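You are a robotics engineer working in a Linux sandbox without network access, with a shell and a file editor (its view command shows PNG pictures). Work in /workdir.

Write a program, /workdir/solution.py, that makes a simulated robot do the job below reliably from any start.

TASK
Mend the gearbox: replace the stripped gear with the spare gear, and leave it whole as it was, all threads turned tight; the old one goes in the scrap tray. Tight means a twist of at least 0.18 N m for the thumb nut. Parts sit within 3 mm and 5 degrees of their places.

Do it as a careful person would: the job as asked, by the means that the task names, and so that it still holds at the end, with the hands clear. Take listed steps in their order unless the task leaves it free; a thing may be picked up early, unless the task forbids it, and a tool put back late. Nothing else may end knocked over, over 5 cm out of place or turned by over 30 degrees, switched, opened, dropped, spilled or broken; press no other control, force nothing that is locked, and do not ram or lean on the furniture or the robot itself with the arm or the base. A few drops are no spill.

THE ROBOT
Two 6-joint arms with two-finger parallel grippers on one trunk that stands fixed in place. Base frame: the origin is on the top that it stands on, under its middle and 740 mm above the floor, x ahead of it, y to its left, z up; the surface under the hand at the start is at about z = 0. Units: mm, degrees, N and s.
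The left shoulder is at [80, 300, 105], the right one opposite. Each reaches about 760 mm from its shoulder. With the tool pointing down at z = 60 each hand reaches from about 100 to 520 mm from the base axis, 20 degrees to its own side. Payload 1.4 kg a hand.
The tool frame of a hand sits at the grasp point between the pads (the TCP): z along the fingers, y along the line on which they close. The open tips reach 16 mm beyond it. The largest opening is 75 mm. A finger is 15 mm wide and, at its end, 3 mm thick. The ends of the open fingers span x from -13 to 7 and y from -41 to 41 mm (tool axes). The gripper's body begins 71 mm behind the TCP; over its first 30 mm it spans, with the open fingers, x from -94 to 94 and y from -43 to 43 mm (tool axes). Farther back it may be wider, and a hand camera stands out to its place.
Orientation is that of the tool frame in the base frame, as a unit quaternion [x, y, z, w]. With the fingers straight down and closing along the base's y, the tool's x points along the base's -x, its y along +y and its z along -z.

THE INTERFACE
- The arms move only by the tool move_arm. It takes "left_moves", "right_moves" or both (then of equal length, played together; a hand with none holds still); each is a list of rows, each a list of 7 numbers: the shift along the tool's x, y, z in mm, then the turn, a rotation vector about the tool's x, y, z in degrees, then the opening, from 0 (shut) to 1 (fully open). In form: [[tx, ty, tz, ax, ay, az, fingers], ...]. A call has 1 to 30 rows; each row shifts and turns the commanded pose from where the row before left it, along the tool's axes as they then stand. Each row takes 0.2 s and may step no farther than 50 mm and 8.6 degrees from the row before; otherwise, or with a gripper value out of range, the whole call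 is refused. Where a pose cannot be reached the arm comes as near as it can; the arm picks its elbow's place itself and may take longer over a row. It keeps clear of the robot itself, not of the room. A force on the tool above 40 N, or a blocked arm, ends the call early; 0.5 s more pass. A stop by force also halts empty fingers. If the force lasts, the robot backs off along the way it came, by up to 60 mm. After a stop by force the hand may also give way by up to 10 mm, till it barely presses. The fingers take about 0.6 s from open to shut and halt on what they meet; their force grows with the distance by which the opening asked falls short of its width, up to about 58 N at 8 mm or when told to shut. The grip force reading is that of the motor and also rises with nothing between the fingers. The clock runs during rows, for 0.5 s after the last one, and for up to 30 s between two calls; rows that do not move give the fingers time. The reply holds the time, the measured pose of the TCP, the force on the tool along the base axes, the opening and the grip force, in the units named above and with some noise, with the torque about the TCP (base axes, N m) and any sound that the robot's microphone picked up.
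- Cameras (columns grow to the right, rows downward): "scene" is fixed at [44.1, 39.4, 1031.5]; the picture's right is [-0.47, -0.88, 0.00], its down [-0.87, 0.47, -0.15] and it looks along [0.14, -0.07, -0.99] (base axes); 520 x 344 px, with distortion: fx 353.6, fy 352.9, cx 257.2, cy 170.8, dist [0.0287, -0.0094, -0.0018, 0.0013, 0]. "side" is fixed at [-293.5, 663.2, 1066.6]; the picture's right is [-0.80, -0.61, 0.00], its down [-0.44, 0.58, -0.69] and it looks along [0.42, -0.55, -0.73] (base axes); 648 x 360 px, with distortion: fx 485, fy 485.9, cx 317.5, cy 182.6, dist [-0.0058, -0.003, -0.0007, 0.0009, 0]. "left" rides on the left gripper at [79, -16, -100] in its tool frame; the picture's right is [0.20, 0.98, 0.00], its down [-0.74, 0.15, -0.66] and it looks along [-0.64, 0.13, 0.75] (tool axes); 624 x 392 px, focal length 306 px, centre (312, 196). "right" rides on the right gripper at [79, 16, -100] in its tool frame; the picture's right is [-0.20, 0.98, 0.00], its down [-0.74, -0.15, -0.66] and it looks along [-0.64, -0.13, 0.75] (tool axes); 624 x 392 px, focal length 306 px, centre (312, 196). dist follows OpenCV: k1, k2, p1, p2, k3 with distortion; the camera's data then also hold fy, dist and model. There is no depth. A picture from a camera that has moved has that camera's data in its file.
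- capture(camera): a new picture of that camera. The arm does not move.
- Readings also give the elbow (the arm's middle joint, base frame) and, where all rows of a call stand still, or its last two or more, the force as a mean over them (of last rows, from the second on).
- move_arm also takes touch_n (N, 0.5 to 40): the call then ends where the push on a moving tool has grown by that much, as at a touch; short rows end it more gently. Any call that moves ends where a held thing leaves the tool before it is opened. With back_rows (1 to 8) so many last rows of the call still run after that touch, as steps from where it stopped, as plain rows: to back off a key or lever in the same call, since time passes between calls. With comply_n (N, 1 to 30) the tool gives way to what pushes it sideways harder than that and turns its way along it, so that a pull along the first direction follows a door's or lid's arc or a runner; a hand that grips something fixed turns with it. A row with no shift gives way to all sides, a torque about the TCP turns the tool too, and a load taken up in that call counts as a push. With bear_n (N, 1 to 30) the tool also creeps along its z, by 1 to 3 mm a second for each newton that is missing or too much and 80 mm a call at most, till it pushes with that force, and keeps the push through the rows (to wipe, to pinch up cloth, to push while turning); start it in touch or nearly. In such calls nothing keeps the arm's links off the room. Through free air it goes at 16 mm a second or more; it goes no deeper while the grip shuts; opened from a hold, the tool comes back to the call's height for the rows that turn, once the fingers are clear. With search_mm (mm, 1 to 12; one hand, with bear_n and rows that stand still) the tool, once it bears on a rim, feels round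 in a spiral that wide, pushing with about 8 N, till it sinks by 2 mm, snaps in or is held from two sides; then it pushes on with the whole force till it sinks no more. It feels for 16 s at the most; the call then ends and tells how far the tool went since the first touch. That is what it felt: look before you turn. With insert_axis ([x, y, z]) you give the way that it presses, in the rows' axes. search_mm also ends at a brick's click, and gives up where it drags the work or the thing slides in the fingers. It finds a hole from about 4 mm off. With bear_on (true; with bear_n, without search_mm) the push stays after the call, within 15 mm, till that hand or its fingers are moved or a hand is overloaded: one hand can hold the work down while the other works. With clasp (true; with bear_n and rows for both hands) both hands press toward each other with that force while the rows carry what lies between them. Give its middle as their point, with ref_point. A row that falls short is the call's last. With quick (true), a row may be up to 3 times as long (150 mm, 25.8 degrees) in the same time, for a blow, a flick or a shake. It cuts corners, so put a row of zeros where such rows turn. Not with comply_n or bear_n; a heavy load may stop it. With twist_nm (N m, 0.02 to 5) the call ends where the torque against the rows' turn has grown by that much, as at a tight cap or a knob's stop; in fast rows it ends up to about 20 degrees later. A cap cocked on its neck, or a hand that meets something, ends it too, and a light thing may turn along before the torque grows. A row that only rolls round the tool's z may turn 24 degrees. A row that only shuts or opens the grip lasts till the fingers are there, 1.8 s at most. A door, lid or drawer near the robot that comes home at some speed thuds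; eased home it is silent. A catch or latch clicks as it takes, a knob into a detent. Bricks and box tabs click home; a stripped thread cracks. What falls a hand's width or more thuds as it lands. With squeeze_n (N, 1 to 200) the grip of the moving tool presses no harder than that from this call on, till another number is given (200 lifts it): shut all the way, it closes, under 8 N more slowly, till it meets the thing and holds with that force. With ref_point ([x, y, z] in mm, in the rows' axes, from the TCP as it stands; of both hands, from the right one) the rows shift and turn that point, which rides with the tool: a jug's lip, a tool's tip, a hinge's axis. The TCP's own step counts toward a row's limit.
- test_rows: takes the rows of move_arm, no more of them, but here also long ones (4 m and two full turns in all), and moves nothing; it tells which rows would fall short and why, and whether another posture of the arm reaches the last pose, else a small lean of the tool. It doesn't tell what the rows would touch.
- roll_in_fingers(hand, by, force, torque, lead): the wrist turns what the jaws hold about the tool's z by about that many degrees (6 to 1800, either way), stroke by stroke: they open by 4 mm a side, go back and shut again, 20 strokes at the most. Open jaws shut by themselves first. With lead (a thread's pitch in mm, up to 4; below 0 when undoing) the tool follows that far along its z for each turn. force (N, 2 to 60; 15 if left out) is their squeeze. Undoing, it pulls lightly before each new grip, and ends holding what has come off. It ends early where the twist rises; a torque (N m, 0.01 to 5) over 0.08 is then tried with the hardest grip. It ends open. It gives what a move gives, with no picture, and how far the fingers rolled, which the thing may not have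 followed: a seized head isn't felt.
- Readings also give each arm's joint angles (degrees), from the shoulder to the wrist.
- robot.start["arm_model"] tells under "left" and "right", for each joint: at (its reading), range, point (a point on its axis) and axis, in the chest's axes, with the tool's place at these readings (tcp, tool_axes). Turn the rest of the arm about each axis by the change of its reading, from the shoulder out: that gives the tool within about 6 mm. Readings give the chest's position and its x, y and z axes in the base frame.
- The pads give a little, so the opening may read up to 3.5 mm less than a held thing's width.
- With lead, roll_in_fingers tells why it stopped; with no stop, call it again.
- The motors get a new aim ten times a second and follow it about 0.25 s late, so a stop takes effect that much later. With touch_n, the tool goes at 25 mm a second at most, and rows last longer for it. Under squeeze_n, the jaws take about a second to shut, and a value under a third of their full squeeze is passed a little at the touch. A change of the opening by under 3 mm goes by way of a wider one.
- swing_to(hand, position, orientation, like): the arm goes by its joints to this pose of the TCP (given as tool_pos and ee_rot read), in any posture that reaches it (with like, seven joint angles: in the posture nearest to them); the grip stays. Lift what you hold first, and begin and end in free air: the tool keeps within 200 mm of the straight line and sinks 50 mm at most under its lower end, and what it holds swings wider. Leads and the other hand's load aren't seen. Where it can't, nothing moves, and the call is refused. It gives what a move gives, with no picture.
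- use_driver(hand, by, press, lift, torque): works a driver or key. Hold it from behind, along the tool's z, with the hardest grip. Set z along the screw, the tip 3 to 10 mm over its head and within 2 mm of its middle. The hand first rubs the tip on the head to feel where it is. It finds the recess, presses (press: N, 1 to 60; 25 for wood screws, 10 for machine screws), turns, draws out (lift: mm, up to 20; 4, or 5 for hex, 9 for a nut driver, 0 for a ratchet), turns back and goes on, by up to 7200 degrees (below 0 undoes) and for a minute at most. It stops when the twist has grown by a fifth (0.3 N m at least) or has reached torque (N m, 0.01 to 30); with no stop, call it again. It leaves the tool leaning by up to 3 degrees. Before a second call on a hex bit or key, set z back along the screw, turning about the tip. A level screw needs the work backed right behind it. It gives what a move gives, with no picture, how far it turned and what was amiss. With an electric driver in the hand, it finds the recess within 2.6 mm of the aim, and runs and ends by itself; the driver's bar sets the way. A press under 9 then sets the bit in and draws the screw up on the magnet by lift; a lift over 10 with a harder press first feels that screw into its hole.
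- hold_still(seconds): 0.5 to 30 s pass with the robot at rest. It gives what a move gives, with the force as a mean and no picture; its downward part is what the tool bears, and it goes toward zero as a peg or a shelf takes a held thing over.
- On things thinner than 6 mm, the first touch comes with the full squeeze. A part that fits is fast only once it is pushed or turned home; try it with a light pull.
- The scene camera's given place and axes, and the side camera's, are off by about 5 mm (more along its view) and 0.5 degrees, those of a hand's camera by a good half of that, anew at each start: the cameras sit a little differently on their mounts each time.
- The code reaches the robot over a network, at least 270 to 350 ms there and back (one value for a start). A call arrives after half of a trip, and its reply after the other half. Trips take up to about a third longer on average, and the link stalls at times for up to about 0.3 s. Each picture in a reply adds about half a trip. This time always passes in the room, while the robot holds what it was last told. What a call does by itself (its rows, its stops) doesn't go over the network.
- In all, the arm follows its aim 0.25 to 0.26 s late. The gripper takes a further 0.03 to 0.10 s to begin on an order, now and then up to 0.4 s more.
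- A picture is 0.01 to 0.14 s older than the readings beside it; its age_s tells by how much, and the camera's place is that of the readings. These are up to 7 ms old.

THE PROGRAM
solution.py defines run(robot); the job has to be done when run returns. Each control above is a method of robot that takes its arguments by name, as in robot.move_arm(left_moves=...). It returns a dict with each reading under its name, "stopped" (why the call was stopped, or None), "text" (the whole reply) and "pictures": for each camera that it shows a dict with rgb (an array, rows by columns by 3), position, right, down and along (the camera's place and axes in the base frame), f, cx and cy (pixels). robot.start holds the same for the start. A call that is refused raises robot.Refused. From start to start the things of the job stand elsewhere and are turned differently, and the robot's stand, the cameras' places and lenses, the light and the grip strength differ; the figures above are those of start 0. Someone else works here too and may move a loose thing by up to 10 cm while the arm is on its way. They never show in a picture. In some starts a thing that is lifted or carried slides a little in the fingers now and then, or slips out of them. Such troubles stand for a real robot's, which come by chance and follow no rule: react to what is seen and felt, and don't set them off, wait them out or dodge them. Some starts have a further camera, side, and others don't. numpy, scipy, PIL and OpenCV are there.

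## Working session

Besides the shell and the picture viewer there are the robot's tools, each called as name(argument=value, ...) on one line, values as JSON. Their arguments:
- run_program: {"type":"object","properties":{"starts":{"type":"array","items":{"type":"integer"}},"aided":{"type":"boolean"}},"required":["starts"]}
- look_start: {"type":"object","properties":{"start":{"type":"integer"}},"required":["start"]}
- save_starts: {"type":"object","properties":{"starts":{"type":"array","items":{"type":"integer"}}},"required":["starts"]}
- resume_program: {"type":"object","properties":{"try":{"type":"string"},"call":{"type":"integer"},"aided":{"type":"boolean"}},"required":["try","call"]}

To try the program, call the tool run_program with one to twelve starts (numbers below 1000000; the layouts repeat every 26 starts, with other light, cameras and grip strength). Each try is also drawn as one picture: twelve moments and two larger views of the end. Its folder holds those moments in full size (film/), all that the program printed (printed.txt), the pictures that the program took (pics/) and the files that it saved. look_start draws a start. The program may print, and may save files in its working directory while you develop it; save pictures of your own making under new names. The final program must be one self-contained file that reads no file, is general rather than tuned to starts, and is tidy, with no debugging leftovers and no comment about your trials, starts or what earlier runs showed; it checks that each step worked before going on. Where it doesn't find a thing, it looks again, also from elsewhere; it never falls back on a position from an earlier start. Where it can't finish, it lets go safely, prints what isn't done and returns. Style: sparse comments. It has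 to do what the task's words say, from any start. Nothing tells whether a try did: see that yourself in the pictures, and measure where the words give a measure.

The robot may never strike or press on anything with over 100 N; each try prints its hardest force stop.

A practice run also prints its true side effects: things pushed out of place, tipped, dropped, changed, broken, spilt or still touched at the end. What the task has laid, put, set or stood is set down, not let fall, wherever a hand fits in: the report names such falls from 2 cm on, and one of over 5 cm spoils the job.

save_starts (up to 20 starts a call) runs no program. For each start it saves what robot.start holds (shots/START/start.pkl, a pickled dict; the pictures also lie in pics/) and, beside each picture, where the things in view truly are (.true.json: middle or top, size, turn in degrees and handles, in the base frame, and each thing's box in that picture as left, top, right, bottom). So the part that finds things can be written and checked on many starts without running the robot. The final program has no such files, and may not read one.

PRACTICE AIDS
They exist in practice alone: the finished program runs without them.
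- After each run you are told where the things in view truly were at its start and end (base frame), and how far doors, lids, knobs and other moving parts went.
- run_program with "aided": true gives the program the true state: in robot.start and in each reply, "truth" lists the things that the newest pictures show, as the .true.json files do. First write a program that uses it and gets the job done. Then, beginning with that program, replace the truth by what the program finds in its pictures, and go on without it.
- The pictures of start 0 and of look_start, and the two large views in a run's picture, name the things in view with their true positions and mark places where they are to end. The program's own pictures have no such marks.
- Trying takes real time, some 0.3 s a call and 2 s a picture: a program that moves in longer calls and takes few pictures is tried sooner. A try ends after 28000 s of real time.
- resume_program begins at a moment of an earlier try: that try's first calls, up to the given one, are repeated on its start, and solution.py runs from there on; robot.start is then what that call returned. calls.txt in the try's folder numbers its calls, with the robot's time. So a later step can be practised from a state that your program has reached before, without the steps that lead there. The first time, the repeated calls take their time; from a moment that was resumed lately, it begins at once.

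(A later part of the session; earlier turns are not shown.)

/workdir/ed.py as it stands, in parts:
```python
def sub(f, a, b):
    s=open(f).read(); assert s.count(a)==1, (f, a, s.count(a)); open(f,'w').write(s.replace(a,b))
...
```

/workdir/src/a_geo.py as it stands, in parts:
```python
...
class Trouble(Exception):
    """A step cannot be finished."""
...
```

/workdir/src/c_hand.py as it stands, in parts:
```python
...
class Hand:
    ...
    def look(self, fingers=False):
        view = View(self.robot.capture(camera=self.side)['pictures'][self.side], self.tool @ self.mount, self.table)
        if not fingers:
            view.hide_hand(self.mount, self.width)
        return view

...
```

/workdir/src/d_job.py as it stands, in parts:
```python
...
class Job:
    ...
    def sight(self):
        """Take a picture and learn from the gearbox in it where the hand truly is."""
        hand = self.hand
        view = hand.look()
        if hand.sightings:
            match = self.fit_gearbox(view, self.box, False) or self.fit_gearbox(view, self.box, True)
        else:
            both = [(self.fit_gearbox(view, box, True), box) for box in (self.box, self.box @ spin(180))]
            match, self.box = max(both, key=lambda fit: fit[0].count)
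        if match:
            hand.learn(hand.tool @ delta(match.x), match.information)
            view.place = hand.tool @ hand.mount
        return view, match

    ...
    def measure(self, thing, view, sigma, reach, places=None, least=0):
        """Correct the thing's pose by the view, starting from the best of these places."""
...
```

run_program(starts=[430,431,432,433,434,435,436,437,438,439,440,441])

```text
start 430: the program ran to its end; ended at 877 s after 506 calls; force stops 0; side effects: none; picture: runs/038_start430/film.png
truly, at the start (base frame, mm): motor pinion middle [380.0, 196.0, 61.0], turned -135.0 degrees; output gear middle [329.0, 146.0, 66.0], turned -135.0 degrees; spare gear middle [184.0, -40.0, 14.0], turned 8.0 degrees; bearing plate middle [349.0, 165.0, 87.0], turned -135.0 degrees; thumb nut middle [400.0, 216.0, 92.0], turned -135.0 degrees; thumb nut middle [298.0, 114.0, 92.0], turned -135.0 degrees; stripped gear middle [356.0, 172.0, 66.0], turned -135.0 degrees; scrap top [549.0, 260.0, 4.0], turned -173.0 degrees; box of circlips middle [362.0, -345.0, 37.0], turned -137.0 degrees; box of motor brushes middle [273.0, -446.0, 37.0], turned -132.0 degrees; scrap tray middle [549.0, 260.0, 14.0], turned -173.0 degrees; gearbox leaflet middle [567.0, -43.0, 133.0], turned -134.0 degrees
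truly, at the end (base frame, mm): motor pinion middle [380.0, 196.0, 61.0], turned -146.0 degrees; output gear middle [329.0, 145.0, 66.0], turned -132.0 degrees; spare gear middle [356.0, 172.0, 66.0], turned 16.0 degrees; bearing plate middle [349.0, 165.0, 87.0], turned -135.0 degrees; thumb nut middle [400.0, 216.0, 91.0], turned 80.0 degrees; thumb nut middle [298.0, 114.0, 91.0], turned 89.0 degrees; stripped gear middle [552.0, 260.0, 18.0], turned -95.0 degrees; scrap top [549.0, 260.0, 4.0], turned -173.0 degrees; box of motor brushes middle [273.0, -446.0, 37.0], turned -132.0 degrees; box of circlips middle [362.0, -345.0, 37.0], turned -137.0 degrees
[506 877s] end

start 431: the program ran to its end; ended at 882 s after 507 calls; force stops 0; side effects: none; picture: runs/038_start431/film.png
truly, at the start (base frame, mm): motor pinion middle [380.0, 196.0, 61.0], turned -135.0 degrees; output gear middle [329.0, 146.0, 66.0], turned -135.0 degrees; spare gear middle [133.0, 124.0, 14.0], turned -135.0 degrees; bearing plate middle [349.0, 165.0, 87.0], turned -135.0 degrees; thumb nut middle [400.0, 216.0, 92.0], turned -135.0 degrees; thumb nut middle [298.0, 114.0, 92.0], turned -135.0 degrees; stripped gear middle [356.0, 172.0, 66.0], turned -135.0 degrees; scrap top [495.0, 341.0, 4.0], turned -15.0 degrees; box of circlips middle [362.0, -345.0, 37.0], turned -137.0 degrees; scrap tray middle [495.0, 341.0, 14.0], turned -15.0 degrees; box of motor brushes middle [273.0, -446.0, 37.0], turned -132.0 degrees; gearbox leaflet middle [540.0, -10.0, 133.0], turned -131.0 degrees
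truly, at the end (base frame, mm): motor pinion middle [380.0, 196.0, 61.0], turned -136.0 degrees; output gear middle [329.0, 146.0, 66.0], turned -135.0 degrees; spare gear middle [356.0, 172.0, 66.0], turned -60.0 degrees; bearing plate middle [348.0, 165.0, 87.0], turned -135.0 degrees; thumb nut middle [400.0, 216.0, 91.0], turned 87.0 degrees; thumb nut middle [298.0, 114.0, 91.0], turned 88.0 degrees; stripped gear middle [495.0, 341.0, 18.0], turned -86.0 degrees; scrap top [495.0, 341.0, 4.0], turned -15.0 degrees; box of motor brushes middle [273.0, -446.0, 37.0], turned -132.0 degrees; box of circlips middle [362.0, -345.0, 37.0], turned -137.0 degrees; scrap tray middle [495.0, 341.0, 14.0], turned -15.0 degrees
[507 882s] end

start 432: the program ran to its end; ended at 955 s after 576 calls; force stops 0; side effects: none; picture: runs/038_start432/film.png
truly, at the start (base frame, mm): output gear middle [259.0, 75.0, 66.0], turned -135.0 degrees; spare gear middle [199.0, 149.0, 14.0], turned 127.0 degrees; bearing plate middle [278.0, 94.0, 87.0], turned -135.0 degrees; thumb nut middle [329.0, 145.0, 92.0], turned -135.0 degrees; thumb nut middle [227.0, 43.0, 92.0], turned -135.0 degrees; stripped gear middle [285.0, 102.0, 66.0], turned -135.0 degrees; scrap top [332.0, 321.0, 4.0], turned -106.0 degrees; scrap tray middle [332.0, 321.0, 14.0], turned -106.0 degrees; box of circlips middle [292.0, -415.0, 37.0], turned -137.0 degrees; box of motor brushes middle [202.0, -517.0, 37.0], turned -132.0 degrees; gearbox leaflet middle [519.0, 13.0, 133.0], turned -125.0 degrees
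truly, at the end (base frame, mm): motor pinion middle [309.0, 125.0, 61.0], turned -140.0 degrees; output gear middle [259.0, 75.0, 66.0], turned -140.0 degrees; spare gear middle [286.0, 102.0, 66.0], turned 106.0 degrees; bearing plate middle [278.0, 94.0, 87.0], turned -135.0 degrees; thumb nut middle [329.0, 145.0, 91.0], turned 114.0 degrees; thumb nut middle [227.0, 43.0, 91.0], turned 100.0 degrees; stripped gear middle [331.0, 325.0, 18.0], turned -89.0 degrees; scrap top [332.0, 321.0, 4.0], turned -106.0 degrees; box of motor brushes middle [202.0, -517.0, 37.0], turned -132.0 degrees; box of circlips middle [292.0, -415.0, 37.0], turned -137.0 degrees; scrap tray middle [332.0, 321.0, 14.0], turned -106.0 degrees
[236 430s] the spare gear is no longer where it was seen; trying again
[253 453s] the spare gear is no longer where it was seen; trying again
[576 955s] end

start 433: the program ran to its end; ended at 909 s after 508 calls; force stops 0; side effects: none; picture: runs/038_start433/film.png
truly, at the start (base frame, mm): output gear middle [349.0, -236.0, 66.0], turned -45.0 degrees; spare gear middle [252.0, -463.0, 14.0], turned 101.0 degrees; bearing plate middle [330.0, -217.0, 87.0], turned -45.0 degrees; thumb nut middle [279.0, -166.0, 92.0], turned -45.0 degrees; thumb nut middle [381.0, -268.0, 92.0], turned -45.0 degrees; stripped gear middle [323.0, -210.0, 66.0], turned -45.0 degrees; scrap top [165.0, -100.0, 4.0], turned -128.0 degrees; gearbox leaflet middle [437.0, 28.0, 133.0], turned -54.0 degrees; scrap tray middle [165.0, -100.0, 14.0], turned -128.0 degrees
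truly, at the end (base frame, mm): output gear middle [350.0, -236.0, 66.0], turned -42.0 degrees; spare gear middle [323.0, -209.0, 66.0], turned 156.0 degrees; bearing plate middle [330.0, -217.0, 87.0], turned -45.0 degrees; thumb nut middle [279.0, -166.0, 91.0], turned -29.0 degrees; thumb nut middle [381.0, -268.0, 91.0], turned -140.0 degrees; stripped gear middle [165.0, -100.0, 18.0], turned -28.0 degrees; scrap top [165.0, -100.0, 4.0], turned -128.0 degrees; scrap tray middle [165.0, -100.0, 14.0], turned -128.0 degrees
[508 909s] end

start 434: the program ran to its end; ended at 989 s after 556 calls; force stops 0; side effects: none; picture: runs/038_start434/film.png
truly, at the start (base frame, mm): motor pinion middle [380.0, 196.0, 61.0], turned -135.0 degrees; output gear middle [329.0, 146.0, 66.0], turned -135.0 degrees; spare gear middle [245.0, 4.0, 14.0], turned 32.0 degrees; bearing plate middle [349.0, 165.0, 87.0], turned -135.0 degrees; thumb nut middle [400.0, 216.0, 92.0], turned -135.0 degrees; thumb nut middle [298.0, 114.0, 92.0], turned -135.0 degrees; stripped gear middle [356.0, 172.0, 66.0], turned -135.0 degrees; scrap top [449.0, 378.0, 4.0], turned -98.0 degrees; scrap tray middle [449.0, 378.0, 14.0], turned -98.0 degrees; box of circlips middle [362.0, -345.0, 37.0], turned -137.0 degrees; gearbox leaflet middle [513.0, -3.0, 133.0], turned -137.0 degrees; box of motor brushes middle [273.0, -446.0, 37.0], turned -132.0 degrees
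truly, at the end (base frame, mm): motor pinion middle [380.0, 196.0, 61.0], turned 176.0 degrees; output gear middle [329.0, 145.0, 66.0], turned -145.0 degrees; spare gear middle [356.0, 172.0, 66.0], turned 67.0 degrees; bearing plate middle [349.0, 165.0, 87.0], turned -135.0 degrees; thumb nut middle [400.0, 216.0, 91.0], turned 89.0 degrees; thumb nut middle [298.0, 114.0, 91.0], turned 127.0 degrees; stripped gear middle [449.0, 380.0, 18.0], turned -82.0 degrees; scrap top [449.0, 378.0, 4.0], turned -98.0 degrees; box of motor brushes middle [273.0, -446.0, 37.0], turned -132.0 degrees; box of circlips middle [362.0, -345.0, 37.0], turned -137.0 degrees; scrap tray middle [449.0, 378.0, 14.0], turned -98.0 degrees
[231 455s] the spare gear is no longer where it was seen; trying again
[556 988s] end

start 435: the program ran to its end; ended at 888 s after 492 calls; force stops 0; side effects: none; picture: runs/038_start435/film.png
truly, at the start (base frame, mm): motor pinion middle [330.0, -193.0, 61.0], turned -90.0 degrees; output gear middle [330.0, -264.0, 66.0], turned -90.0 degrees; spare gear middle [414.0, -256.0, 14.0], turned -7.0 degrees; bearing plate middle [330.0, -237.0, 87.0], turned -90.0 degrees; thumb nut middle [330.0, -165.0, 92.0], turned -90.0 degrees; thumb nut middle [330.0, -309.0, 92.0], turned -90.0 degrees; stripped gear middle [330.0, -226.0, 66.0], turned -90.0 degrees; scrap top [177.0, -84.0, 4.0], turned -94.0 degrees; gearbox leaflet middle [562.0, -233.0, 133.0], turned -90.0 degrees; scrap tray middle [177.0, -84.0, 14.0], turned -94.0 degrees; tool block middle [440.0, 640.0, 35.0], turned -90.0 degrees
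truly, at the end (base frame, mm): motor pinion middle [330.0, -193.0, 61.0], turned -103.0 degrees; output gear middle [330.0, -264.0, 66.0], turned -88.0 degrees; spare gear middle [330.0, -226.0, 66.0], turned -93.0 degrees; bearing plate middle [330.0, -237.0, 87.0], turned -90.0 degrees; thumb nut middle [330.0, -165.0, 91.0], turned 130.0 degrees; thumb nut middle [330.0, -309.0, 91.0], turned 158.0 degrees; stripped gear middle [178.0, -85.0, 18.0], turned -31.0 degrees; scrap top [177.0, -84.0, 4.0], turned -94.0 degrees; scrap tray middle [177.0, -84.0, 14.0], turned -94.0 degrees; tool block middle [440.0, 640.0, 35.0], turned -90.0 degrees
[154 333s] the thumb nut slipped out of the fingers; trying again
[492 888s] end

start 436: the program ran to its end; ended at 921 s after 497 calls; force stops 0; side effects: none; picture: runs/038_start436/film.png
truly, at the start (base frame, mm): output gear middle [330.0, -114.0, 66.0], turned -90.0 degrees; spare gear middle [291.0, -277.0, 14.0], turned 115.0 degrees; bearing plate middle [330.0, -87.0, 87.0], turned -90.0 degrees; thumb nut middle [330.0, -15.0, 92.0], turned -90.0 degrees; thumb nut middle [330.0, -159.0, 92.0], turned -90.0 degrees; stripped gear middle [330.0, -76.0, 66.0], turned -90.0 degrees; scrap top [333.0, 186.0, 4.0], turned -102.0 degrees; scrap tray middle [333.0, 186.0, 14.0], turned -102.0 degrees; gearbox leaflet middle [568.0, 38.0, 133.0], turned -95.0 degrees; box of circlips middle [700.0, -438.0, 37.0], turned -92.0 degrees; box of motor brushes middle [708.0, -573.0, 37.0], turned -87.0 degrees
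truly, at the end (base frame, mm): output gear middle [330.0, -114.0, 66.0], turned -90.0 degrees; spare gear middle [330.0, -76.0, 66.0], turned 112.0 degrees; bearing plate middle [330.0, -87.0, 87.0], turned -90.0 degrees; thumb nut middle [330.0, -15.0, 91.0], turned 108.0 degrees; thumb nut middle [330.0, -159.0, 91.0], turned 117.0 degrees; stripped gear middle [337.0, 193.0, 18.0], turned -31.0 degrees; scrap top [333.0, 186.0, 4.0], turned -102.0 degrees; scrap tray middle [333.0, 186.0, 14.0], turned -102.0 degrees
[497 921s] end

start 437: the program ran to its end; ended at 897 s after 525 calls; force stops 0; side effects: none; picture: runs/038_start437/film.png
truly, at the start (base frame, mm): motor pinion middle [380.0, 196.0, 61.0], turned -135.0 degrees; output gear middle [329.0, 146.0, 66.0], turned -135.0 degrees; spare gear middle [311.0, -20.0, 14.0], turned 19.0 degrees; bearing plate middle [349.0, 165.0, 87.0], turned -135.0 degrees; thumb nut middle [400.0, 216.0, 92.0], turned -135.0 degrees; thumb nut middle [298.0, 114.0, 92.0], turned -135.0 degrees; stripped gear middle [356.0, 172.0, 66.0], turned -135.0 degrees; scrap top [477.0, 365.0, 4.0], turned 50.0 degrees; scrap tray middle [477.0, 365.0, 14.0], turned 50.0 degrees; box of circlips middle [362.0, -345.0, 37.0], turned -137.0 degrees; box of motor brushes middle [273.0, -446.0, 37.0], turned -132.0 degrees; gearbox leaflet middle [600.0, 17.0, 133.0], turned -144.0 degrees
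truly, at the end (base frame, mm): motor pinion middle [380.0, 196.0, 61.0], turned -140.0 degrees; output gear middle [329.0, 145.0, 66.0], turned -135.0 degrees; spare gear middle [356.0, 172.0, 66.0], turned 71.0 degrees; bearing plate middle [348.0, 165.0, 87.0], turned -135.0 degrees; thumb nut middle [400.0, 216.0, 91.0], turned 90.0 degrees; thumb nut middle [298.0, 114.0, 91.0], turned 93.0 degrees; stripped gear middle [479.0, 364.0, 18.0], turned -86.0 degrees; scrap top [477.0, 365.0, 4.0], turned 50.0 degrees; box of motor brushes middle [273.0, -446.0, 37.0], turned -132.0 degrees; box of circlips middle [362.0, -345.0, 37.0], turned -137.0 degrees; scrap tray middle [477.0, 365.0, 14.0], turned 50.0 degrees
[525 897s] end

start 438: the program ran to its end; ended at 946 s after 550 calls; force stops 0; side effects: none; picture: runs/038_start438/film.png
truly, at the start (base frame, mm): motor pinion middle [380.0, 196.0, 61.0], turned -135.0 degrees; output gear middle [329.0, 146.0, 66.0], turned -135.0 degrees; spare gear middle [40.0, 118.0, 14.0], turned -109.0 degrees; bearing plate middle [349.0, 165.0, 87.0], turned -135.0 degrees; thumb nut middle [400.0, 216.0, 92.0], turned -135.0 degrees; thumb nut middle [298.0, 114.0, 92.0], turned -135.0 degrees; stripped gear middle [356.0, 172.0, 66.0], turned -135.0 degrees; scrap top [484.0, 282.0, 4.0], turned -36.0 degrees; scrap tray middle [484.0, 282.0, 14.0], turned -36.0 degrees; box of circlips middle [362.0, -345.0, 37.0], turned -137.0 degrees; box of motor brushes middle [273.0, -446.0, 37.0], turned -132.0 degrees; gearbox leaflet middle [596.0, 31.0, 133.0], turned -138.0 degrees
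truly, at the end (base frame, mm): motor pinion middle [380.0, 196.0, 61.0], turned -140.0 degrees; output gear middle [329.0, 145.0, 66.0], turned -141.0 degrees; spare gear middle [356.0, 172.0, 66.0], turned -123.0 degrees; bearing plate middle [349.0, 165.0, 87.0], turned -135.0 degrees; thumb nut middle [400.0, 216.0, 91.0], turned 92.0 degrees; thumb nut middle [298.0, 114.0, 91.0], turned 103.0 degrees; stripped gear middle [485.0, 283.0, 18.0], turned -95.0 degrees; scrap top [484.0, 282.0, 4.0], turned -36.0 degrees; box of motor brushes middle [273.0, -446.0, 37.0], turned -132.0 degrees; box of circlips middle [362.0, -345.0, 37.0], turned -137.0 degrees; scrap tray middle [484.0, 282.0, 14.0], turned -36.0 degrees
[181 358s] the bearing plate slipped out of the fingers; trying again
[550 946s] end

start 439: the program ran to its end; ended at 916 s after 510 calls; force stops 0; side effects: none; picture: runs/038_start439/film.png
truly, at the start (base frame, mm): motor pinion middle [280.0, -43.0, 61.0], turned -90.0 degrees; output gear middle [280.0, -114.0, 66.0], turned -90.0 degrees; spare gear middle [229.0, -389.0, 14.0], turned -134.0 degrees; bearing plate middle [280.0, -87.0, 87.0], turned -90.0 degrees; thumb nut middle [280.0, -15.0, 92.0], turned -90.0 degrees; thumb nut middle [280.0, -159.0, 92.0], turned -90.0 degrees; stripped gear middle [280.0, -76.0, 66.0], turned -90.0 degrees; scrap top [293.0, 200.0, 4.0], turned -104.0 degrees; scrap tray middle [293.0, 200.0, 14.0], turned -104.0 degrees; box of circlips middle [650.0, -438.0, 37.0], turned -92.0 degrees; gearbox leaflet middle [559.0, 13.0, 133.0], turned -102.0 degrees; box of motor brushes middle [658.0, -573.0, 37.0], turned -87.0 degrees
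truly, at the end (base frame, mm): output gear middle [280.0, -114.0, 66.0], turned -90.0 degrees; spare gear middle [280.0, -76.0, 66.0], turned -87.0 degrees; bearing plate middle [280.0, -87.0, 87.0], turned -90.0 degrees; thumb nut middle [280.0, -15.0, 91.0], turned 112.0 degrees; thumb nut middle [280.0, -159.0, 91.0], turned 71.0 degrees; stripped gear middle [298.0, 210.0, 18.0], turned -24.0 degrees; scrap top [293.0, 201.0, 4.0], turned -104.0 degrees; scrap tray middle [293.0, 201.0, 14.0], turned -104.0 degrees; cross screwdriver middle [390.0, 749.0, 101.0], turned -90.0 degrees
[510 916s] end

start 440: the program ran to its end; ended at 949 s after 526 calls; force stops 0; side effects: none; picture: runs/038_start440/film.png
truly, at the start (base frame, mm): output gear middle [280.0, -114.0, 66.0], turned -90.0 degrees; spare gear middle [273.0, -277.0, 14.0], turned 140.0 degrees; bearing plate middle [280.0, -87.0, 87.0], turned -90.0 degrees; thumb nut middle [280.0, -15.0, 92.0], turned -90.0 degrees; thumb nut middle [280.0, -159.0, 92.0], turned -90.0 degrees; stripped gear middle [280.0, -76.0, 66.0], turned -90.0 degrees; scrap top [375.0, 194.0, 4.0], turned -67.0 degrees; scrap tray middle [375.0, 194.0, 14.0], turned -67.0 degrees; gearbox leaflet middle [618.0, -113.0, 133.0], turned -90.0 degrees; box of circlips middle [650.0, -438.0, 37.0], turned -92.0 degrees; box of motor brushes middle [658.0, -573.0, 37.0], turned -87.0 degrees
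truly, at the end (base frame, mm): output gear middle [280.0, -114.0, 66.0], turned -90.0 degrees; spare gear middle [280.0, -76.0, 66.0], turned 144.0 degrees; bearing plate middle [280.0, -87.0, 87.0], turned -90.0 degrees; thumb nut middle [280.0, -15.0, 91.0], turned 103.0 degrees; thumb nut middle [280.0, -159.0, 91.0], turned 110.0 degrees; stripped gear middle [384.0, 204.0, 18.0], turned -33.0 degrees; scrap top [377.0, 197.0, 4.0], turned -67.0 degrees; scrap tray middle [377.0, 197.0, 14.0], turned -67.0 degrees
[526 948s] end

start 441: the program ran to its end; ended at 996 s after 572 calls; force stops 0; side effects: none; picture: runs/038_start441/film.png
truly, at the start (base frame, mm): output gear middle [349.0, -166.0, 66.0], turned -45.0 degrees; spare gear middle [195.0, -342.0, 14.0], turned -116.0 degrees; bearing plate middle [330.0, -146.0, 87.0], turned -45.0 degrees; thumb nut middle [279.0, -95.0, 92.0], turned -45.0 degrees; thumb nut middle [381.0, -197.0, 92.0], turned -45.0 degrees; stripped gear middle [323.0, -139.0, 66.0], turned -45.0 degrees; scrap top [169.0, -10.0, 4.0], turned -21.0 degrees; gearbox leaflet middle [441.0, 31.0, 133.0], turned -55.0 degrees; scrap tray middle [169.0, -10.0, 14.0], turned -21.0 degrees
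truly, at the end (base frame, mm): output gear middle [349.0, -166.0, 66.0], turned -43.0 degrees; spare gear middle [323.0, -139.0, 66.0], turned 21.0 degrees; bearing plate middle [330.0, -146.0, 87.0], turned -45.0 degrees; thumb nut middle [279.0, -95.0, 91.0], turned -173.0 degrees; thumb nut middle [381.0, -197.0, 91.0], turned -160.0 degrees; stripped gear middle [169.0, -9.0, 18.0], turned -22.0 degrees; scrap top [168.0, -10.0, 4.0], turned -21.0 degrees; cross screwdriver middle [-183.0, 522.0, 101.0], turned -45.0 degrees; tool block middle [-212.0, 552.0, 35.0], turned -45.0 degrees; electric cross screwdriver middle [-243.0, 581.0, 159.0], turned -45.0 degrees; track roller middle [-325.0, 502.0, 12.0], turned -45.0 degrees
[356 614s] the thumb nut slipped out of the fingers; trying again
[468 807s] the thumb nut is no longer where it was seen; trying again
[572 996s] end
```

```bash
cd /workdir; ls runs | tail -13; for s in 432 434 441; do echo "== $s"; grep -n "no longer\|slipped" runs/038_start$s/trace.txt; done; awk -F'[][ ]' '$2>=222 && $2<=275' runs/038_start432/trace.txt | cut -c1-200
```

```text
037_start41
038_start430
038_start431
038_start432
038_start433
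038_start434
038_start435
038_start436
038_start437
038_start438
038_start439
038_start440
038_start441
== 432
132:[236 430s] the spare gear is no longer where it was seen; trying again
148:[253 453s] the spare gear is no longer where it was seen; trying again
== 434
128:[231 455s] the spare gear is no longer where it was seen; trying again
== 441
195:[356 614s] the thumb nut slipped out of the fingers; trying again
264:[468 807s] the thumb nut is no longer where it was seen; trying again
[222 412s] lower 3.8 [-1.6, -0.5, 1.9] [335.87 323.89  36.18] 0
[225 414s] in_tray True
[226 418s] == install spare gear
[226 418s] == find spare gear
[228 422s] measure spare gear True 0.93 39 [ 2.69  0.14 -1.6   0.02 -0.02  0.  ] [201.99 151.77  -0.61] tilt 0.0 []
[229 422s] approach [201.99 151.77] (75, 0)
[231 425s] measure spare gear True 0.83 35 [-0.34 -0.05 -0.31  0.01 -0.02  0.  ] [202.33 151.82  -0.92] tilt 0.0 []
[232 427s] settle 0.69 [ 0.05  0.04  0.2  -0.06  0.12 -0.02]
[233 427s] measure spare gear True 0.74 28 [ 0.31  0.05 -0.33  0.02 -0.01  0.  ] [202.02 151.77  -1.25] tilt 0.1 []
[235 430s] settle 0.15 [-0.01  0.09  0.19 -0.08  0.08 -0.01]
[236 430s] measure spare gear False 0.55 16 [ 0.1  -0.03 -0.35  0.01 -0.01  0.  ] [202.02 151.77  -1.25] tilt 0.1 []
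[236 430s] measure spare gear False 0.59 17 [ 0.57  0.73  0.35  1.08 -0.55 -0.  ] [202.02 151.77  -1.25] tilt 0.1 []
[236 430s] the spare gear is no longer where it was seen; trying again
[236 430s] == recover spare gear
[240 437s] sight 0.95 168 [ 0.65 -0.83  0.2  -0.03  0.1   0.08]
[240 437s] measure spare gear False 0.13 4 [-0.05  0.03  0.66 -0.04 -0.06  0.  ] [289.86 103.    52.  ] tilt 0.0 []
[242 440s] sight 0.98 177 [ 0.22 -1.24 -0.59 -0.03 -0.26  0.16]
[242 440s] measure spare gear False 0.10 3 [ 0.01  0.04  0.4  -0.05 -0.   -0.  ] [289.86 103.    52.  ] tilt 0.0 []
[242 440s] == install spare gear
[242 440s] == find spare gear
[244 444s] measure spare gear True 1.00 42 [ 0.08  0.4  -0.74  0.    0.02  0.  ] [202.27 151.84  -0.74] tilt 0.0 []
[245 444s] approach [202.27 151.84] (75, 0)
[247 447s] measure spare gear True 0.88 37 [-1.44  0.13 -0.03  0.01  0.02 -0.  ] [201.15 150.91  -0.77] tilt 0.0 []
[249 450s] settle 0.57 [-0.05  0.15  0.2  -0.17 -0.03 -0.12]
[250 450s] measure spare gear True 0.82 31 [ 0.2  -0.31 -0.19  0.01  0.03  0.  ] [201.52 150.84  -0.96] tilt 0.1 []
[252 453s] settle 0.25 [-0.07  0.22  0.16 -0.17 -0.03 -0.1 ]
[253 453s] measure spare gear False 0.52 14 [ 0.46 -0.24 -0.    0.    0.01  0.  ] [201.52 150.84  -0.96] tilt 0.1 []
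[253 453s] measure spare gear False 0.56 15 [-0.37 -0.21  0.59  0.44  1.09 -0.  ] [201.52 150.84  -0.96] tilt 0.1 []
[253 453s] the spare gear is no longer where it was seen; trying again
[253 453s] == recover spare gear
[257 460s] sight 0.96 165 [ 0.42  1.96  0.03  0.01  0.13 -0.37]
[257 460s] measure spare gear False 0.10 3 [-0.07  0.04  0.79 -0.03 -0.08  0.  ] [289.86 103.    52.  ] tilt 0.0 []
[259 463s] sight 0.96 175 [ 0.06 -1.8   0.23 -0.06 -0.18  0.28]
[259 463s] measure spare gear False 0.10 3 [-0.01  0.06  1.   -0.09 -0.02 -0.  ] [289.86 103.    52.  ] tilt 0.0 []
[259 463s] == install spare gear
[259 463s] == find spare gear
[261 467s] measure spare gear True 0.90 38 [ 1.65  0.07  0.05  0.01  0.01 -0.  ] [202.66 152.07  -0.91] tilt 0.0 []
[261 467s] == rescue spare gear
[262 467s] any_grasp w 46 lean 0 cam -0.0 heading -119 [ 0. -0. 13.] [  57.44  -14.46  142.07   52.25   87.03 -104.93]
[266 481s] settle 1.07 [-0.03  0.16  0.25 -0.24  0.02 -0.03]
[267 481s] track True [202.01 149.63  13.18] []
[270 484s] settle 0.84 [ 0.09  0.1   0.18 -0.2   0.1   0.03]
[271 484s] track True [202.01 149.63  13.18] []
[273 487s] settle 0.32 [ 0.11 -0.01  0.2  -0.15  0.13 -0.01]
[274 488s] settle 1.00 [ 0.04  0.01  0.17 -0.13  0.11 -0.1 ]
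[275 489s] close_on spare gear 46.5 39.4 [ 0.38  0.28 18.78]
```

View /workdir/runs/038_start441/film.png

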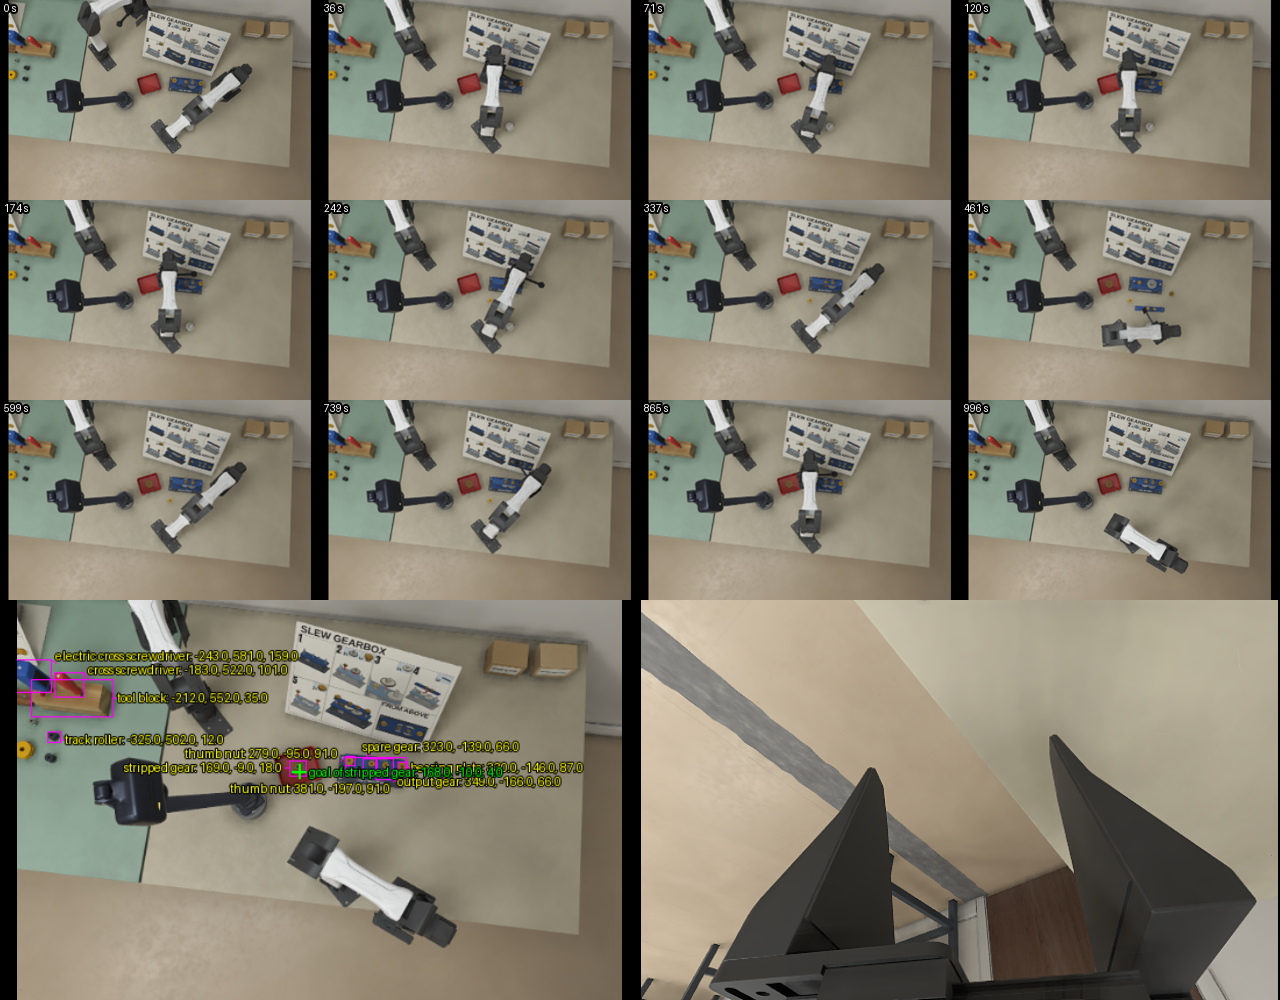

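```bash
cd /workdir; cat lg.py | head -40; python lg.py 038_start432 231 233 236 253; awk -F'[][ ]' '$2>=222 && $2<=250' runs/038_start434/trace.txt | cut -c1-200;  awk -F'[][ ]' '$2>=458 && $2<=480' runs/038_start441/trace.txt | cut -c1-200
```

```text
import pickle, cv2, numpy as np
def log(run):
    L = pickle.load(open(f'/workdir/runs/{run}/log.pkl','rb'))
    for e in L:
        for p in e['r'].get('pictures', {}).values(): p['rgb'] = cv2.imdecode(p['rgb'], 1)
    return L
def pics(L): return {e['call']: e for e in L if e['name']=='capture'}
def pic(e): return e['r']['pictures'][e['kw']['camera']]
def sheet(ims, cols, name='v/a.png', labels=None):
    h=max(i.shape[0] for i in ims); w=max(i.shape[1] for i in ims); rows=-(-len(ims)//cols)
    out=np.zeros((rows*h, cols*w,3),np.uint8)
    for k,i in enumerate(ims):
        out[k//cols*h:k//cols*h+i.shape[0], k%cols*w:k%cols*w+i.shape[1]]=i[:,:,::-1]
        if labels: cv2.putText(out,str(labels[k]),(k%cols*w+4,k//cols*h+16),0,.55,(0,0,255),2)
    cv2.imwrite('/workdir/'+name,out)
if __name__=='__main__':
    import sys
    P=pics(log(sys.argv[1]))
    if len(sys.argv)==2: print([(k,e['where'][-3:]) for k,e in P.items()])
    else: 
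        ks=[int(k) for k in sys.argv[2:]]; sheet([pic(P[k])['rgb'] for k in ks], 3 if len(ks)>4 else 2, labels=ks)
[224 438s] in_tray True
[225 443s] == install spare gear
[225 443s] == find spare gear
[228 452s] measure spare gear True 1.00 42 [-1.09  0.14  1.23  0.   -0.   -0.  ] [241.9    5.36   3.2 ] tilt 0.0 []
[229 452s] approach [241.9    5.36] (-60, 0)
[231 455s] measure spare gear False 0.00 0 [0. 0. 0. 0. 0. 0.] [241.9    5.36   3.2 ] tilt 0.0 []
[231 455s] measure spare gear False 0.00 0 [0. 0. 0. 0. 0. 0.] [241.9    5.36   3.2 ] tilt 0.0 []
[231 455s] the spare gear is no longer where it was seen; trying again
[231 455s] == recover spare gear
[235 464s] sight 0.95 164 [ 0.15 -1.04 -0.1  -0.    0.1   0.25]
[235 464s] measure spare gear False 0.13 4 [-0.06  0.06  1.45 -0.04 -0.06  0.  ] [354.79 172.5   52.  ] tilt 0.0 []
[237 467s] sight 0.97 167 [-0.03 -0.07 -0.19  0.24 -0.37  0.  ]
[237 467s] measure spare gear False 0.13 4 [-0.06  0.04  1.67 -0.05 -0.04 -0.  ] [354.79 172.5   52.  ] tilt 0.0 []
[237 467s] == install spare gear
[237 467s] == find spare gear
[239 473s] measure spare gear True 1.00 34 [-1.23  1.89  3.02  0.   -0.   -0.  ] [146.98   1.46   3.02] tilt 0.0 []
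[240 473s] approach [146.98   1.46] (0, 0)
[242 478s] measure spare gear True 1.00 42 [ 0.05 -0.83  1.7   0.02 -0.03 -0.  ] [146.99   2.29   4.72] tilt 0.0 []
[244 481s] settle 0.60 [-0.01  0.16 -0.04  0.01  0.03 -0.04]
[245 481s] measure spare gear True 1.00 36 [-0.27 -0.86  0.03 -0.   -0.04  0.  ] [147.31   3.13   4.75] tilt 0.1 []
[250 487s] settle 0.75 [ 0.01  0.04 -0.06  0.03  0.04 -0.05]
[458 793s] tighten True 2 -15 0.71 85.7
[463 799s] sight 0.92 202 [ 0.45 -0.29  0.16  0.02  0.19  0.19]
[463 799s] measure thumb nut True 0.96 65 [-0.15 -0.04 -0.2   0.11 -0.17 -0.  ] [ 380.53 -191.33   85.3 ] tilt 0.2 []
[463 799s] == fasten thumb nut
[463 799s] == find thumb nut
[465 804s] measure thumb nut True 0.87 62 [ 0.88 -0.2  -0.89 -0.   -0.    0.  ] [ 203.84 -154.44   -0.26] tilt 0.0 []
[466 804s] approach [ 203.84 -154.44] (60, 0)
[468 807s] measure thumb nut False 0.00 0 [0. 0. 0. 0. 0. 0.] [ 203.84 -154.44   -0.26] tilt 0.0 []
[468 807s] measure thumb nut False 0.00 0 [0. 0. 0. 0. 0. 0.] [ 203.84 -154.44   -0.26] tilt 0.0 []
[468 807s] the thumb nut is no longer where it was seen; trying again
[468 807s] == recover thumb nut
[472 814s] sight 0.87 357 [-0.61  1.89  0.76  0.19  0.23 -0.2 ]
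[472 814s] measure thumb nut False 0.00 0 [-0.   -0.   -0.1   0.01  0.   -0.  ] [278.82 -89.61  85.5 ] tilt 0.0 []
[474 817s] sight 0.90 215 [ 1.2  -0.75  0.18 -0.06 -0.03  0.29]
[474 817s] measure thumb nut False 0.03 2 [-0.05  0.02  1.2  -0.02 -0.05  0.  ] [278.82 -89.61  85.5 ] tilt 0.0 []
[474 817s] == fasten thumb nut
[474 817s] == find thumb nut
[476 821s] measure thumb nut True 0.93 65 [ 0.6  -0.11 -0.89 -0.   -0.    0.  ] [ 136.65 -145.5    -0.89] tilt 0.0 []
[477 821s] approach [ 136.65 -145.5 ] (60, 0)
[479 824s] measure thumb nut True 0.88 56 [ 0.16 -0.03  1.46  0.   -0.01 -0.  ] [ 136.57 -145.36    0.57] tilt 0.0 []
```

View /workdir/v/a.png

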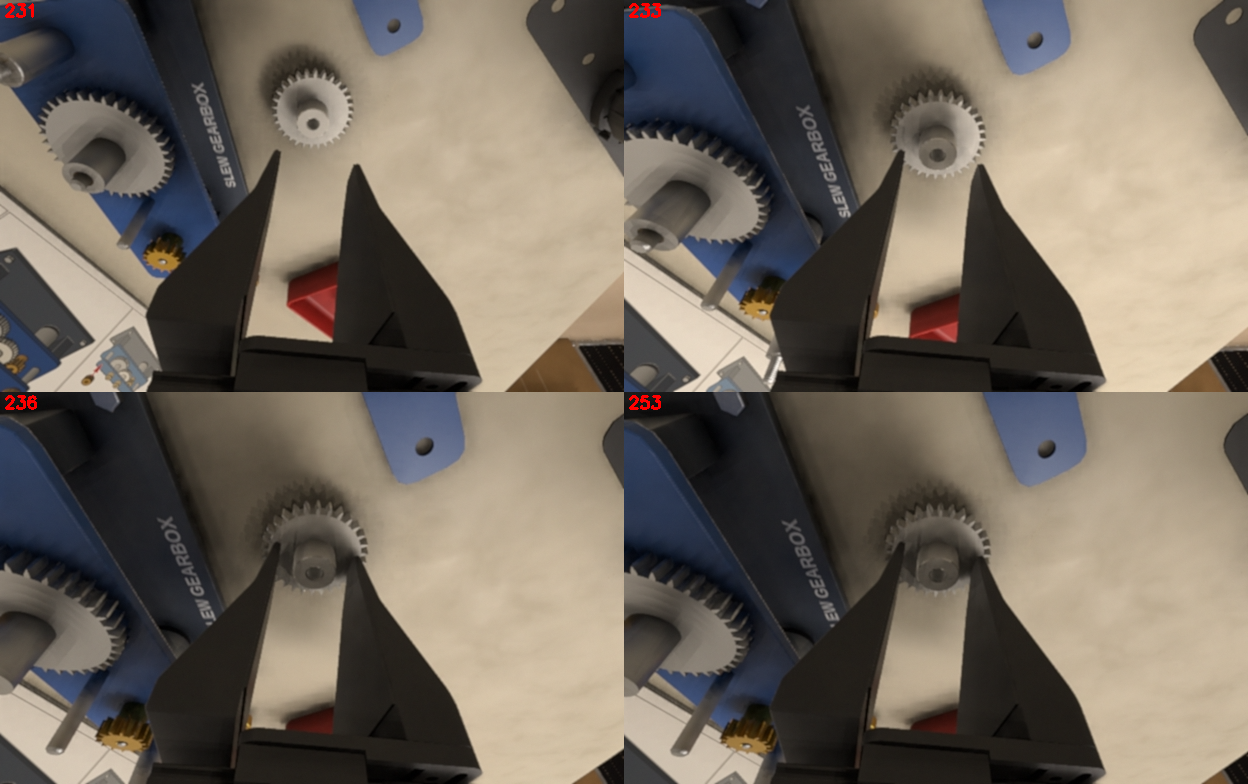

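```bash
cd /workdir; cat ed.py; python - <<'E'
from ed import *
sub(J, """            view = hand.look()
            if not any(self.measure(part, view, [4, 4, 3, tilt, tilt, 3], 14) for tilt in (.3, 6)):
                raise Trouble(f'the {part.name} is no longer where it was seen')
""", """            view = hand.look()
            match = self.measure(part, view, [4, 4, 3, .3, .3, 3], 14) or self.measure(part, view, [4, 4, 3, 6, 6, 3], 14)
            shaded = not height and match.share > .4
            if not (match or shaded):
                raise Trouble(f'the {part.name} is no longer where it was seen')
""")
E
grep -n "DROP\|not found" runs/037_start21/trace.txt | head -8; grep -n "DROP\|not found" runs/037_start30/trace.txt | head -8; cat ev.py
```

```text
def sub(f, a, b):
    s=open(f).read(); assert s.count(a)==1, (f, a, s.count(a)); open(f,'w').write(s.replace(a,b))
def between(f, a, b, new):
    s=open(f).read(); i=s.index(a); j=s.index(b, i); open(f,'w').write(s[:i]+new+s[j:])
J='src/d_job.py'; H='src/c_hand.py'; V='src/b_vis.py'; G='src/a_geo.py'; Z='src/z_dev.py'
48:[83 179s] DROP thumb nut [-71 -39 106] -> [-67  -4  98] 0
68:[108 222s] DROP thumb nut [-122    1   97] -> [-206  -19   11] 0
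85:[137 287s] the thumb nut was not found; trying again
101:[170 361s] the thumb nut was not found; trying again
117:[203 437s] the thumb nut was not found; trying again
133:[236 512s] the thumb nut was not found; trying again
149:[269 586s] the thumb nut was not found; trying again
165:[302 661s] the thumb nut was not found; trying again
49:[79 177s] DROP thumb nut [-130   -2   87] -> [-302  -56    7] 180
131:[210 429s] DROP thumb nut [ 83   9 103] -> [159  15   7] 0
153:[242 478s] DROP bearing plate [-12 -62  82] -> [-29 -98   7] 180
232:[363 719s] DROP spare gear [36 56 85] -> [58 73 14] 0
263:[398 771s] DROP spare gear [-14  64  87] -> [-10  81  14] 0
306:[462 864s] DROP bearing plate [-18   2 113] -> [ 7 48 11] 16
398:[589 1091s] DROP thumb nut [124  16  89] -> [139  25   7] 0
475:[722 1311s] DROP thumb nut [-116    3  109] -> [-95 -19  13] 180
import sys, pickle, lg
src=open('src/a_geo.py').read()+open('src/b_vis.py').read()+open('src/c_hand.py').read()+open('src/d_job.py').read()+open('src/z_dev.py').read()
exec(src)
def at(run, call, L=None):
    """job and view at a capture call"""
    L = L or lg.log(run); e = L[call-1]
    job = revive(None, run, call); job.bare = job.bare.copy()
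    cam = e['kw']['camera']; p = e['r']['pictures'][cam]
    if cam in ('left','right'):
        job.hand = job.hands[cam=='right']
        view = View(p, e['tool'] @ e['mount'], e['table']); view.hide_hand(e['mount'], e['width'])
    else:
        view = View(p); view.table = view.table_tint()
    return job, view, e
if __name__=='__main__':
    run, idx = sys.argv[1], int(sys.argv[2]); L=lg.log(run); ims=[]
    for c in map(int, sys.argv[3:]):
        job, view, e = at(run, c, L); part = job.things[idx]
        ev = np.max(job.layers(part, view)[:-1], 0)
        ims += [view.rgb.astype(np.uint8), np.uint8(np.dstack([127+127*ev]*3))]
    lg.sheet(ims, 4 if len(ims)>6 else 2)
    im=cv2.imread('v/a.png'); 
    if im.shape[1]>1900: cv2.imwrite('v/a.png', cv2.resize(im, None, fx=.75, fy=.75, interpolation=cv2.INTER_AREA))
```

```bash
cd /workdir; python lg.py 037_start21 | tr ')' '\n' | awk -F'[(,]' '$3>=108 && $3<=137' | cut -c1-90 | head -30; sed -n 66,86p runs/037_start21/trace.txt | cut -c1-170; echo; sed -n 473,500p runs/037_start30/trace.txt | cut -c1-170
```

```text
, (108, ['through', 'play', 'move']
, (112, ['on_pin', 'sight', 'look']
, (114, ['on_pin', 'sight', 'look']
, (116, ['find', 'search', 'look']
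, (119, ['search', 'guesses', 'overviews']
, (120, ['search', 'guesses', 'overviews']
, (122, ['search', 'guesses', 'overviews']
, (123, ['search', 'guesses', 'overviews']
, (125, ['find', 'search', 'look']
, (127, ['find', 'search', 'look']
, (129, ['find', 'search', 'look']
, (131, ['find', 'search', 'look']
, (133, ['find', 'search', 'look']
, (135, ['find', 'search', 'look']
, (137, ['find', 'search', 'look']
[105 216s] free_spot [348. 292.   0.] 0
[106 219s]   !! ['heard: thud']
[108 222s] DROP thumb nut [-122    1   97] -> [-206  -19   11] 0
[108 222s] the thumb nut slipped out of the fingers; trying again
[108 222s] == recover thumb nut
[112 230s] sight 0.93 231 [ 0.43  0.25 -0.08 -0.22  0.28 -0.31]
[112 230s] measure thumb nut False 0.00 0 [-0.    0.    0.09 -0.   -0.    0.  ] [406.45 216.57  85.5 ] tilt 0.0 ([488.0, 324.0, 11.0], 128.0, 0)
[114 233s] sight 0.93 170 [ 0.21 -1.15 -0.14  0.04 -0.24  0.14]
[114 233s] measure thumb nut False 0.04 3 [-0.04 -0.01  0.7   0.01 -0.04 -0.  ] [406.45 216.57  85.5 ] tilt 0.0 ([488.0, 324.0, 11.0], 128.0, 0)
[114 233s] == remove thumb nut
[114 233s] == find thumb nut
[116 238s] measure thumb nut False 0.00 0 None [435.8  265.76   0.  ] tilt 0.0 ([488.0, 324.0, 11.0], 128.0, 0)
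[125 263s] measure thumb nut False 0.00 0 None [435.8  265.76   0.  ] tilt 0.0 ([488.0, 324.0, 11.0], 128.0, 0)
[127 267s] measure thumb nut False 0.00 0 None [435.8  265.76   0.  ] tilt 0.0 ([488.0, 324.0, 11.0], 128.0, 0)
[129 272s] measure thumb nut False 0.00 0 None [435.8  265.76   0.  ] tilt 0.0 ([488.0, 324.0, 11.0], 128.0, 0)
[131 275s] measure thumb nut False 0.00 0 None [435.8  265.76   0.  ] tilt 0.0 ([488.0, 324.0, 11.0], 128.0, 0)
[133 280s] measure thumb nut False 0.00 0 None [435.8  265.76   0.  ] tilt 0.0 ([488.0, 324.0, 11.0], 128.0, 0)
[135 284s] measure thumb nut False 0.00 0 None [435.8  265.76   0.  ] tilt 0.0 ([488.0, 324.0, 11.0], 128.0, 0)
[137 287s] measure thumb nut False 0.00 0 None [435.8  265.76   0.  ] tilt 0.0 ([488.0, 324.0, 11.0], 128.0, 0)
[137 287s] the thumb nut was not found; trying again
[137 287s] == recover thumb nut

[719 1302s] measure thumb nut True 0.81 34 [-0.69 -0.75 -0.64  0.18  0.06  0.  ] [352.47 -87.94  19.  ] tilt 0.9 ([355.0, -87.0, 26.0], 29.0, 1)
[720 1308s]   !! ['heard: thud']
[722 1311s] DROP thumb nut [-116    3  109] -> [-95 -19  13] 180
[722 1311s] the thumb nut slipped out of the fingers; trying again
[722 1311s] == recover thumb nut
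[726 1316s] sight 0.90 365 [ 0.38  0.45  0.25  0.17  0.09 -0.3 ]
[726 1316s] measure thumb nut False 0.00 0 [-0.   -0.01 -0.15  0.01 -0.   -0.  ] [228.07 -66.1   85.5 ] tilt 0.0 ([209.0, -43.0, 13.0], 0.0, 180)
[728 1319s] sight 0.91 246 [-0.42 -0.8   0.25  0.22  0.26  0.32]
[728 1319s] measure thumb nut False 0.00 0 [ 0.01 -0.01 -0.36  0.02  0.01 -0.  ] [228.07 -66.1   85.5 ] tilt 0.0 ([209.0, -43.0, 13.0], 0.0, 180)
[728 1319s] == fasten thumb nut
[728 1319s] == find thumb nut
[730 1322s] measure thumb nut False 0.00 0 None [227.1  -65.93   0.  ] tilt 0.0 ([209.0, -43.0, 13.0], 0.0, 180)
[736 1335s] make_out thumb nut False [206.58 -38.29]
[742 1356s] measure thumb nut False 0.00 0 None [227.1  -65.93   0.  ] tilt 0.0 ([209.0, -43.0, 13.0], 0.0, 180)
[747 1368s] measure thumb nut False 0.00 0 None [227.1  -65.93   0.  ] tilt 0.0 ([209.0, -43.0, 13.0], 0.0, 180)
[749 1375s] measure thumb nut False 0.00 0 None [227.1  -65.93   0.  ] tilt 0.0 ([209.0, -43.0, 13.0], 0.0, 180)
[751 1378s] measure thumb nut False 0.00 0 None [227.1  -65.93   0.  ] tilt 0.0 ([209.0, -43.0, 13.0], 0.0, 180)
[753 1382s] measure thumb nut False 0.00 0 None [227.1  -65.93   0.  ] tilt 0.0 ([209.0, -43.0, 13.0], 0.0, 180)
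[755 1387s] measure thumb nut False 0.00 0 None [227.1  -65.93   0.  ] tilt 0.0 ([209.0, -43.0, 13.0], 0.0, 180)
[757 1392s] measure thumb nut False 0.00 0 None [227.1  -65.93   0.  ] tilt 0.0 ([209.0, -43.0, 13.0], 0.0, 180)
[759 1395s] measure thumb nut False 0.00 0 None [227.1  -65.93   0.  ] tilt 0.0 ([209.0, -43.0, 13.0], 0.0, 180)
[761 1402s] measure thumb nut False 0.00 0 None [227.1  -65.93   0.  ] tilt 0.0 ([209.0, -43.0, 13.0], 0.0, 180)
[763 1407s] measure thumb nut False 0.00 0 None [227.1  -65.93   0.  ] tilt 0.0 ([209.0, -43.0, 13.0], 0.0, 180)
[763 1407s] the thumb nut was not found; trying again
[763 1407s] == recover thumb nut
[767 1416s] sight 0.91 363 [ 0.63  0.29 -0.37 -0.28  0.   -0.27]
[767 1416s] measure thumb nut False 0.02 1 [-0.   -0.05 -0.89  0.05  0.   -0.  ] [228.07 -66.1   85.5 ] tilt 0.0 ([209.0, -43.0, 13.0], 0.0, 180)
[769 1420s] sight 0.93 251 [-0.02 -1.32  2.28  0.07  0.25  0.41]
```

```bash
cd /workdir; python ev.py 037_start21 0 116 119 129 && cp v/a.png v/b.png; python ev.py 037_start30 0 732 734 736
```

```text
(no output)
```

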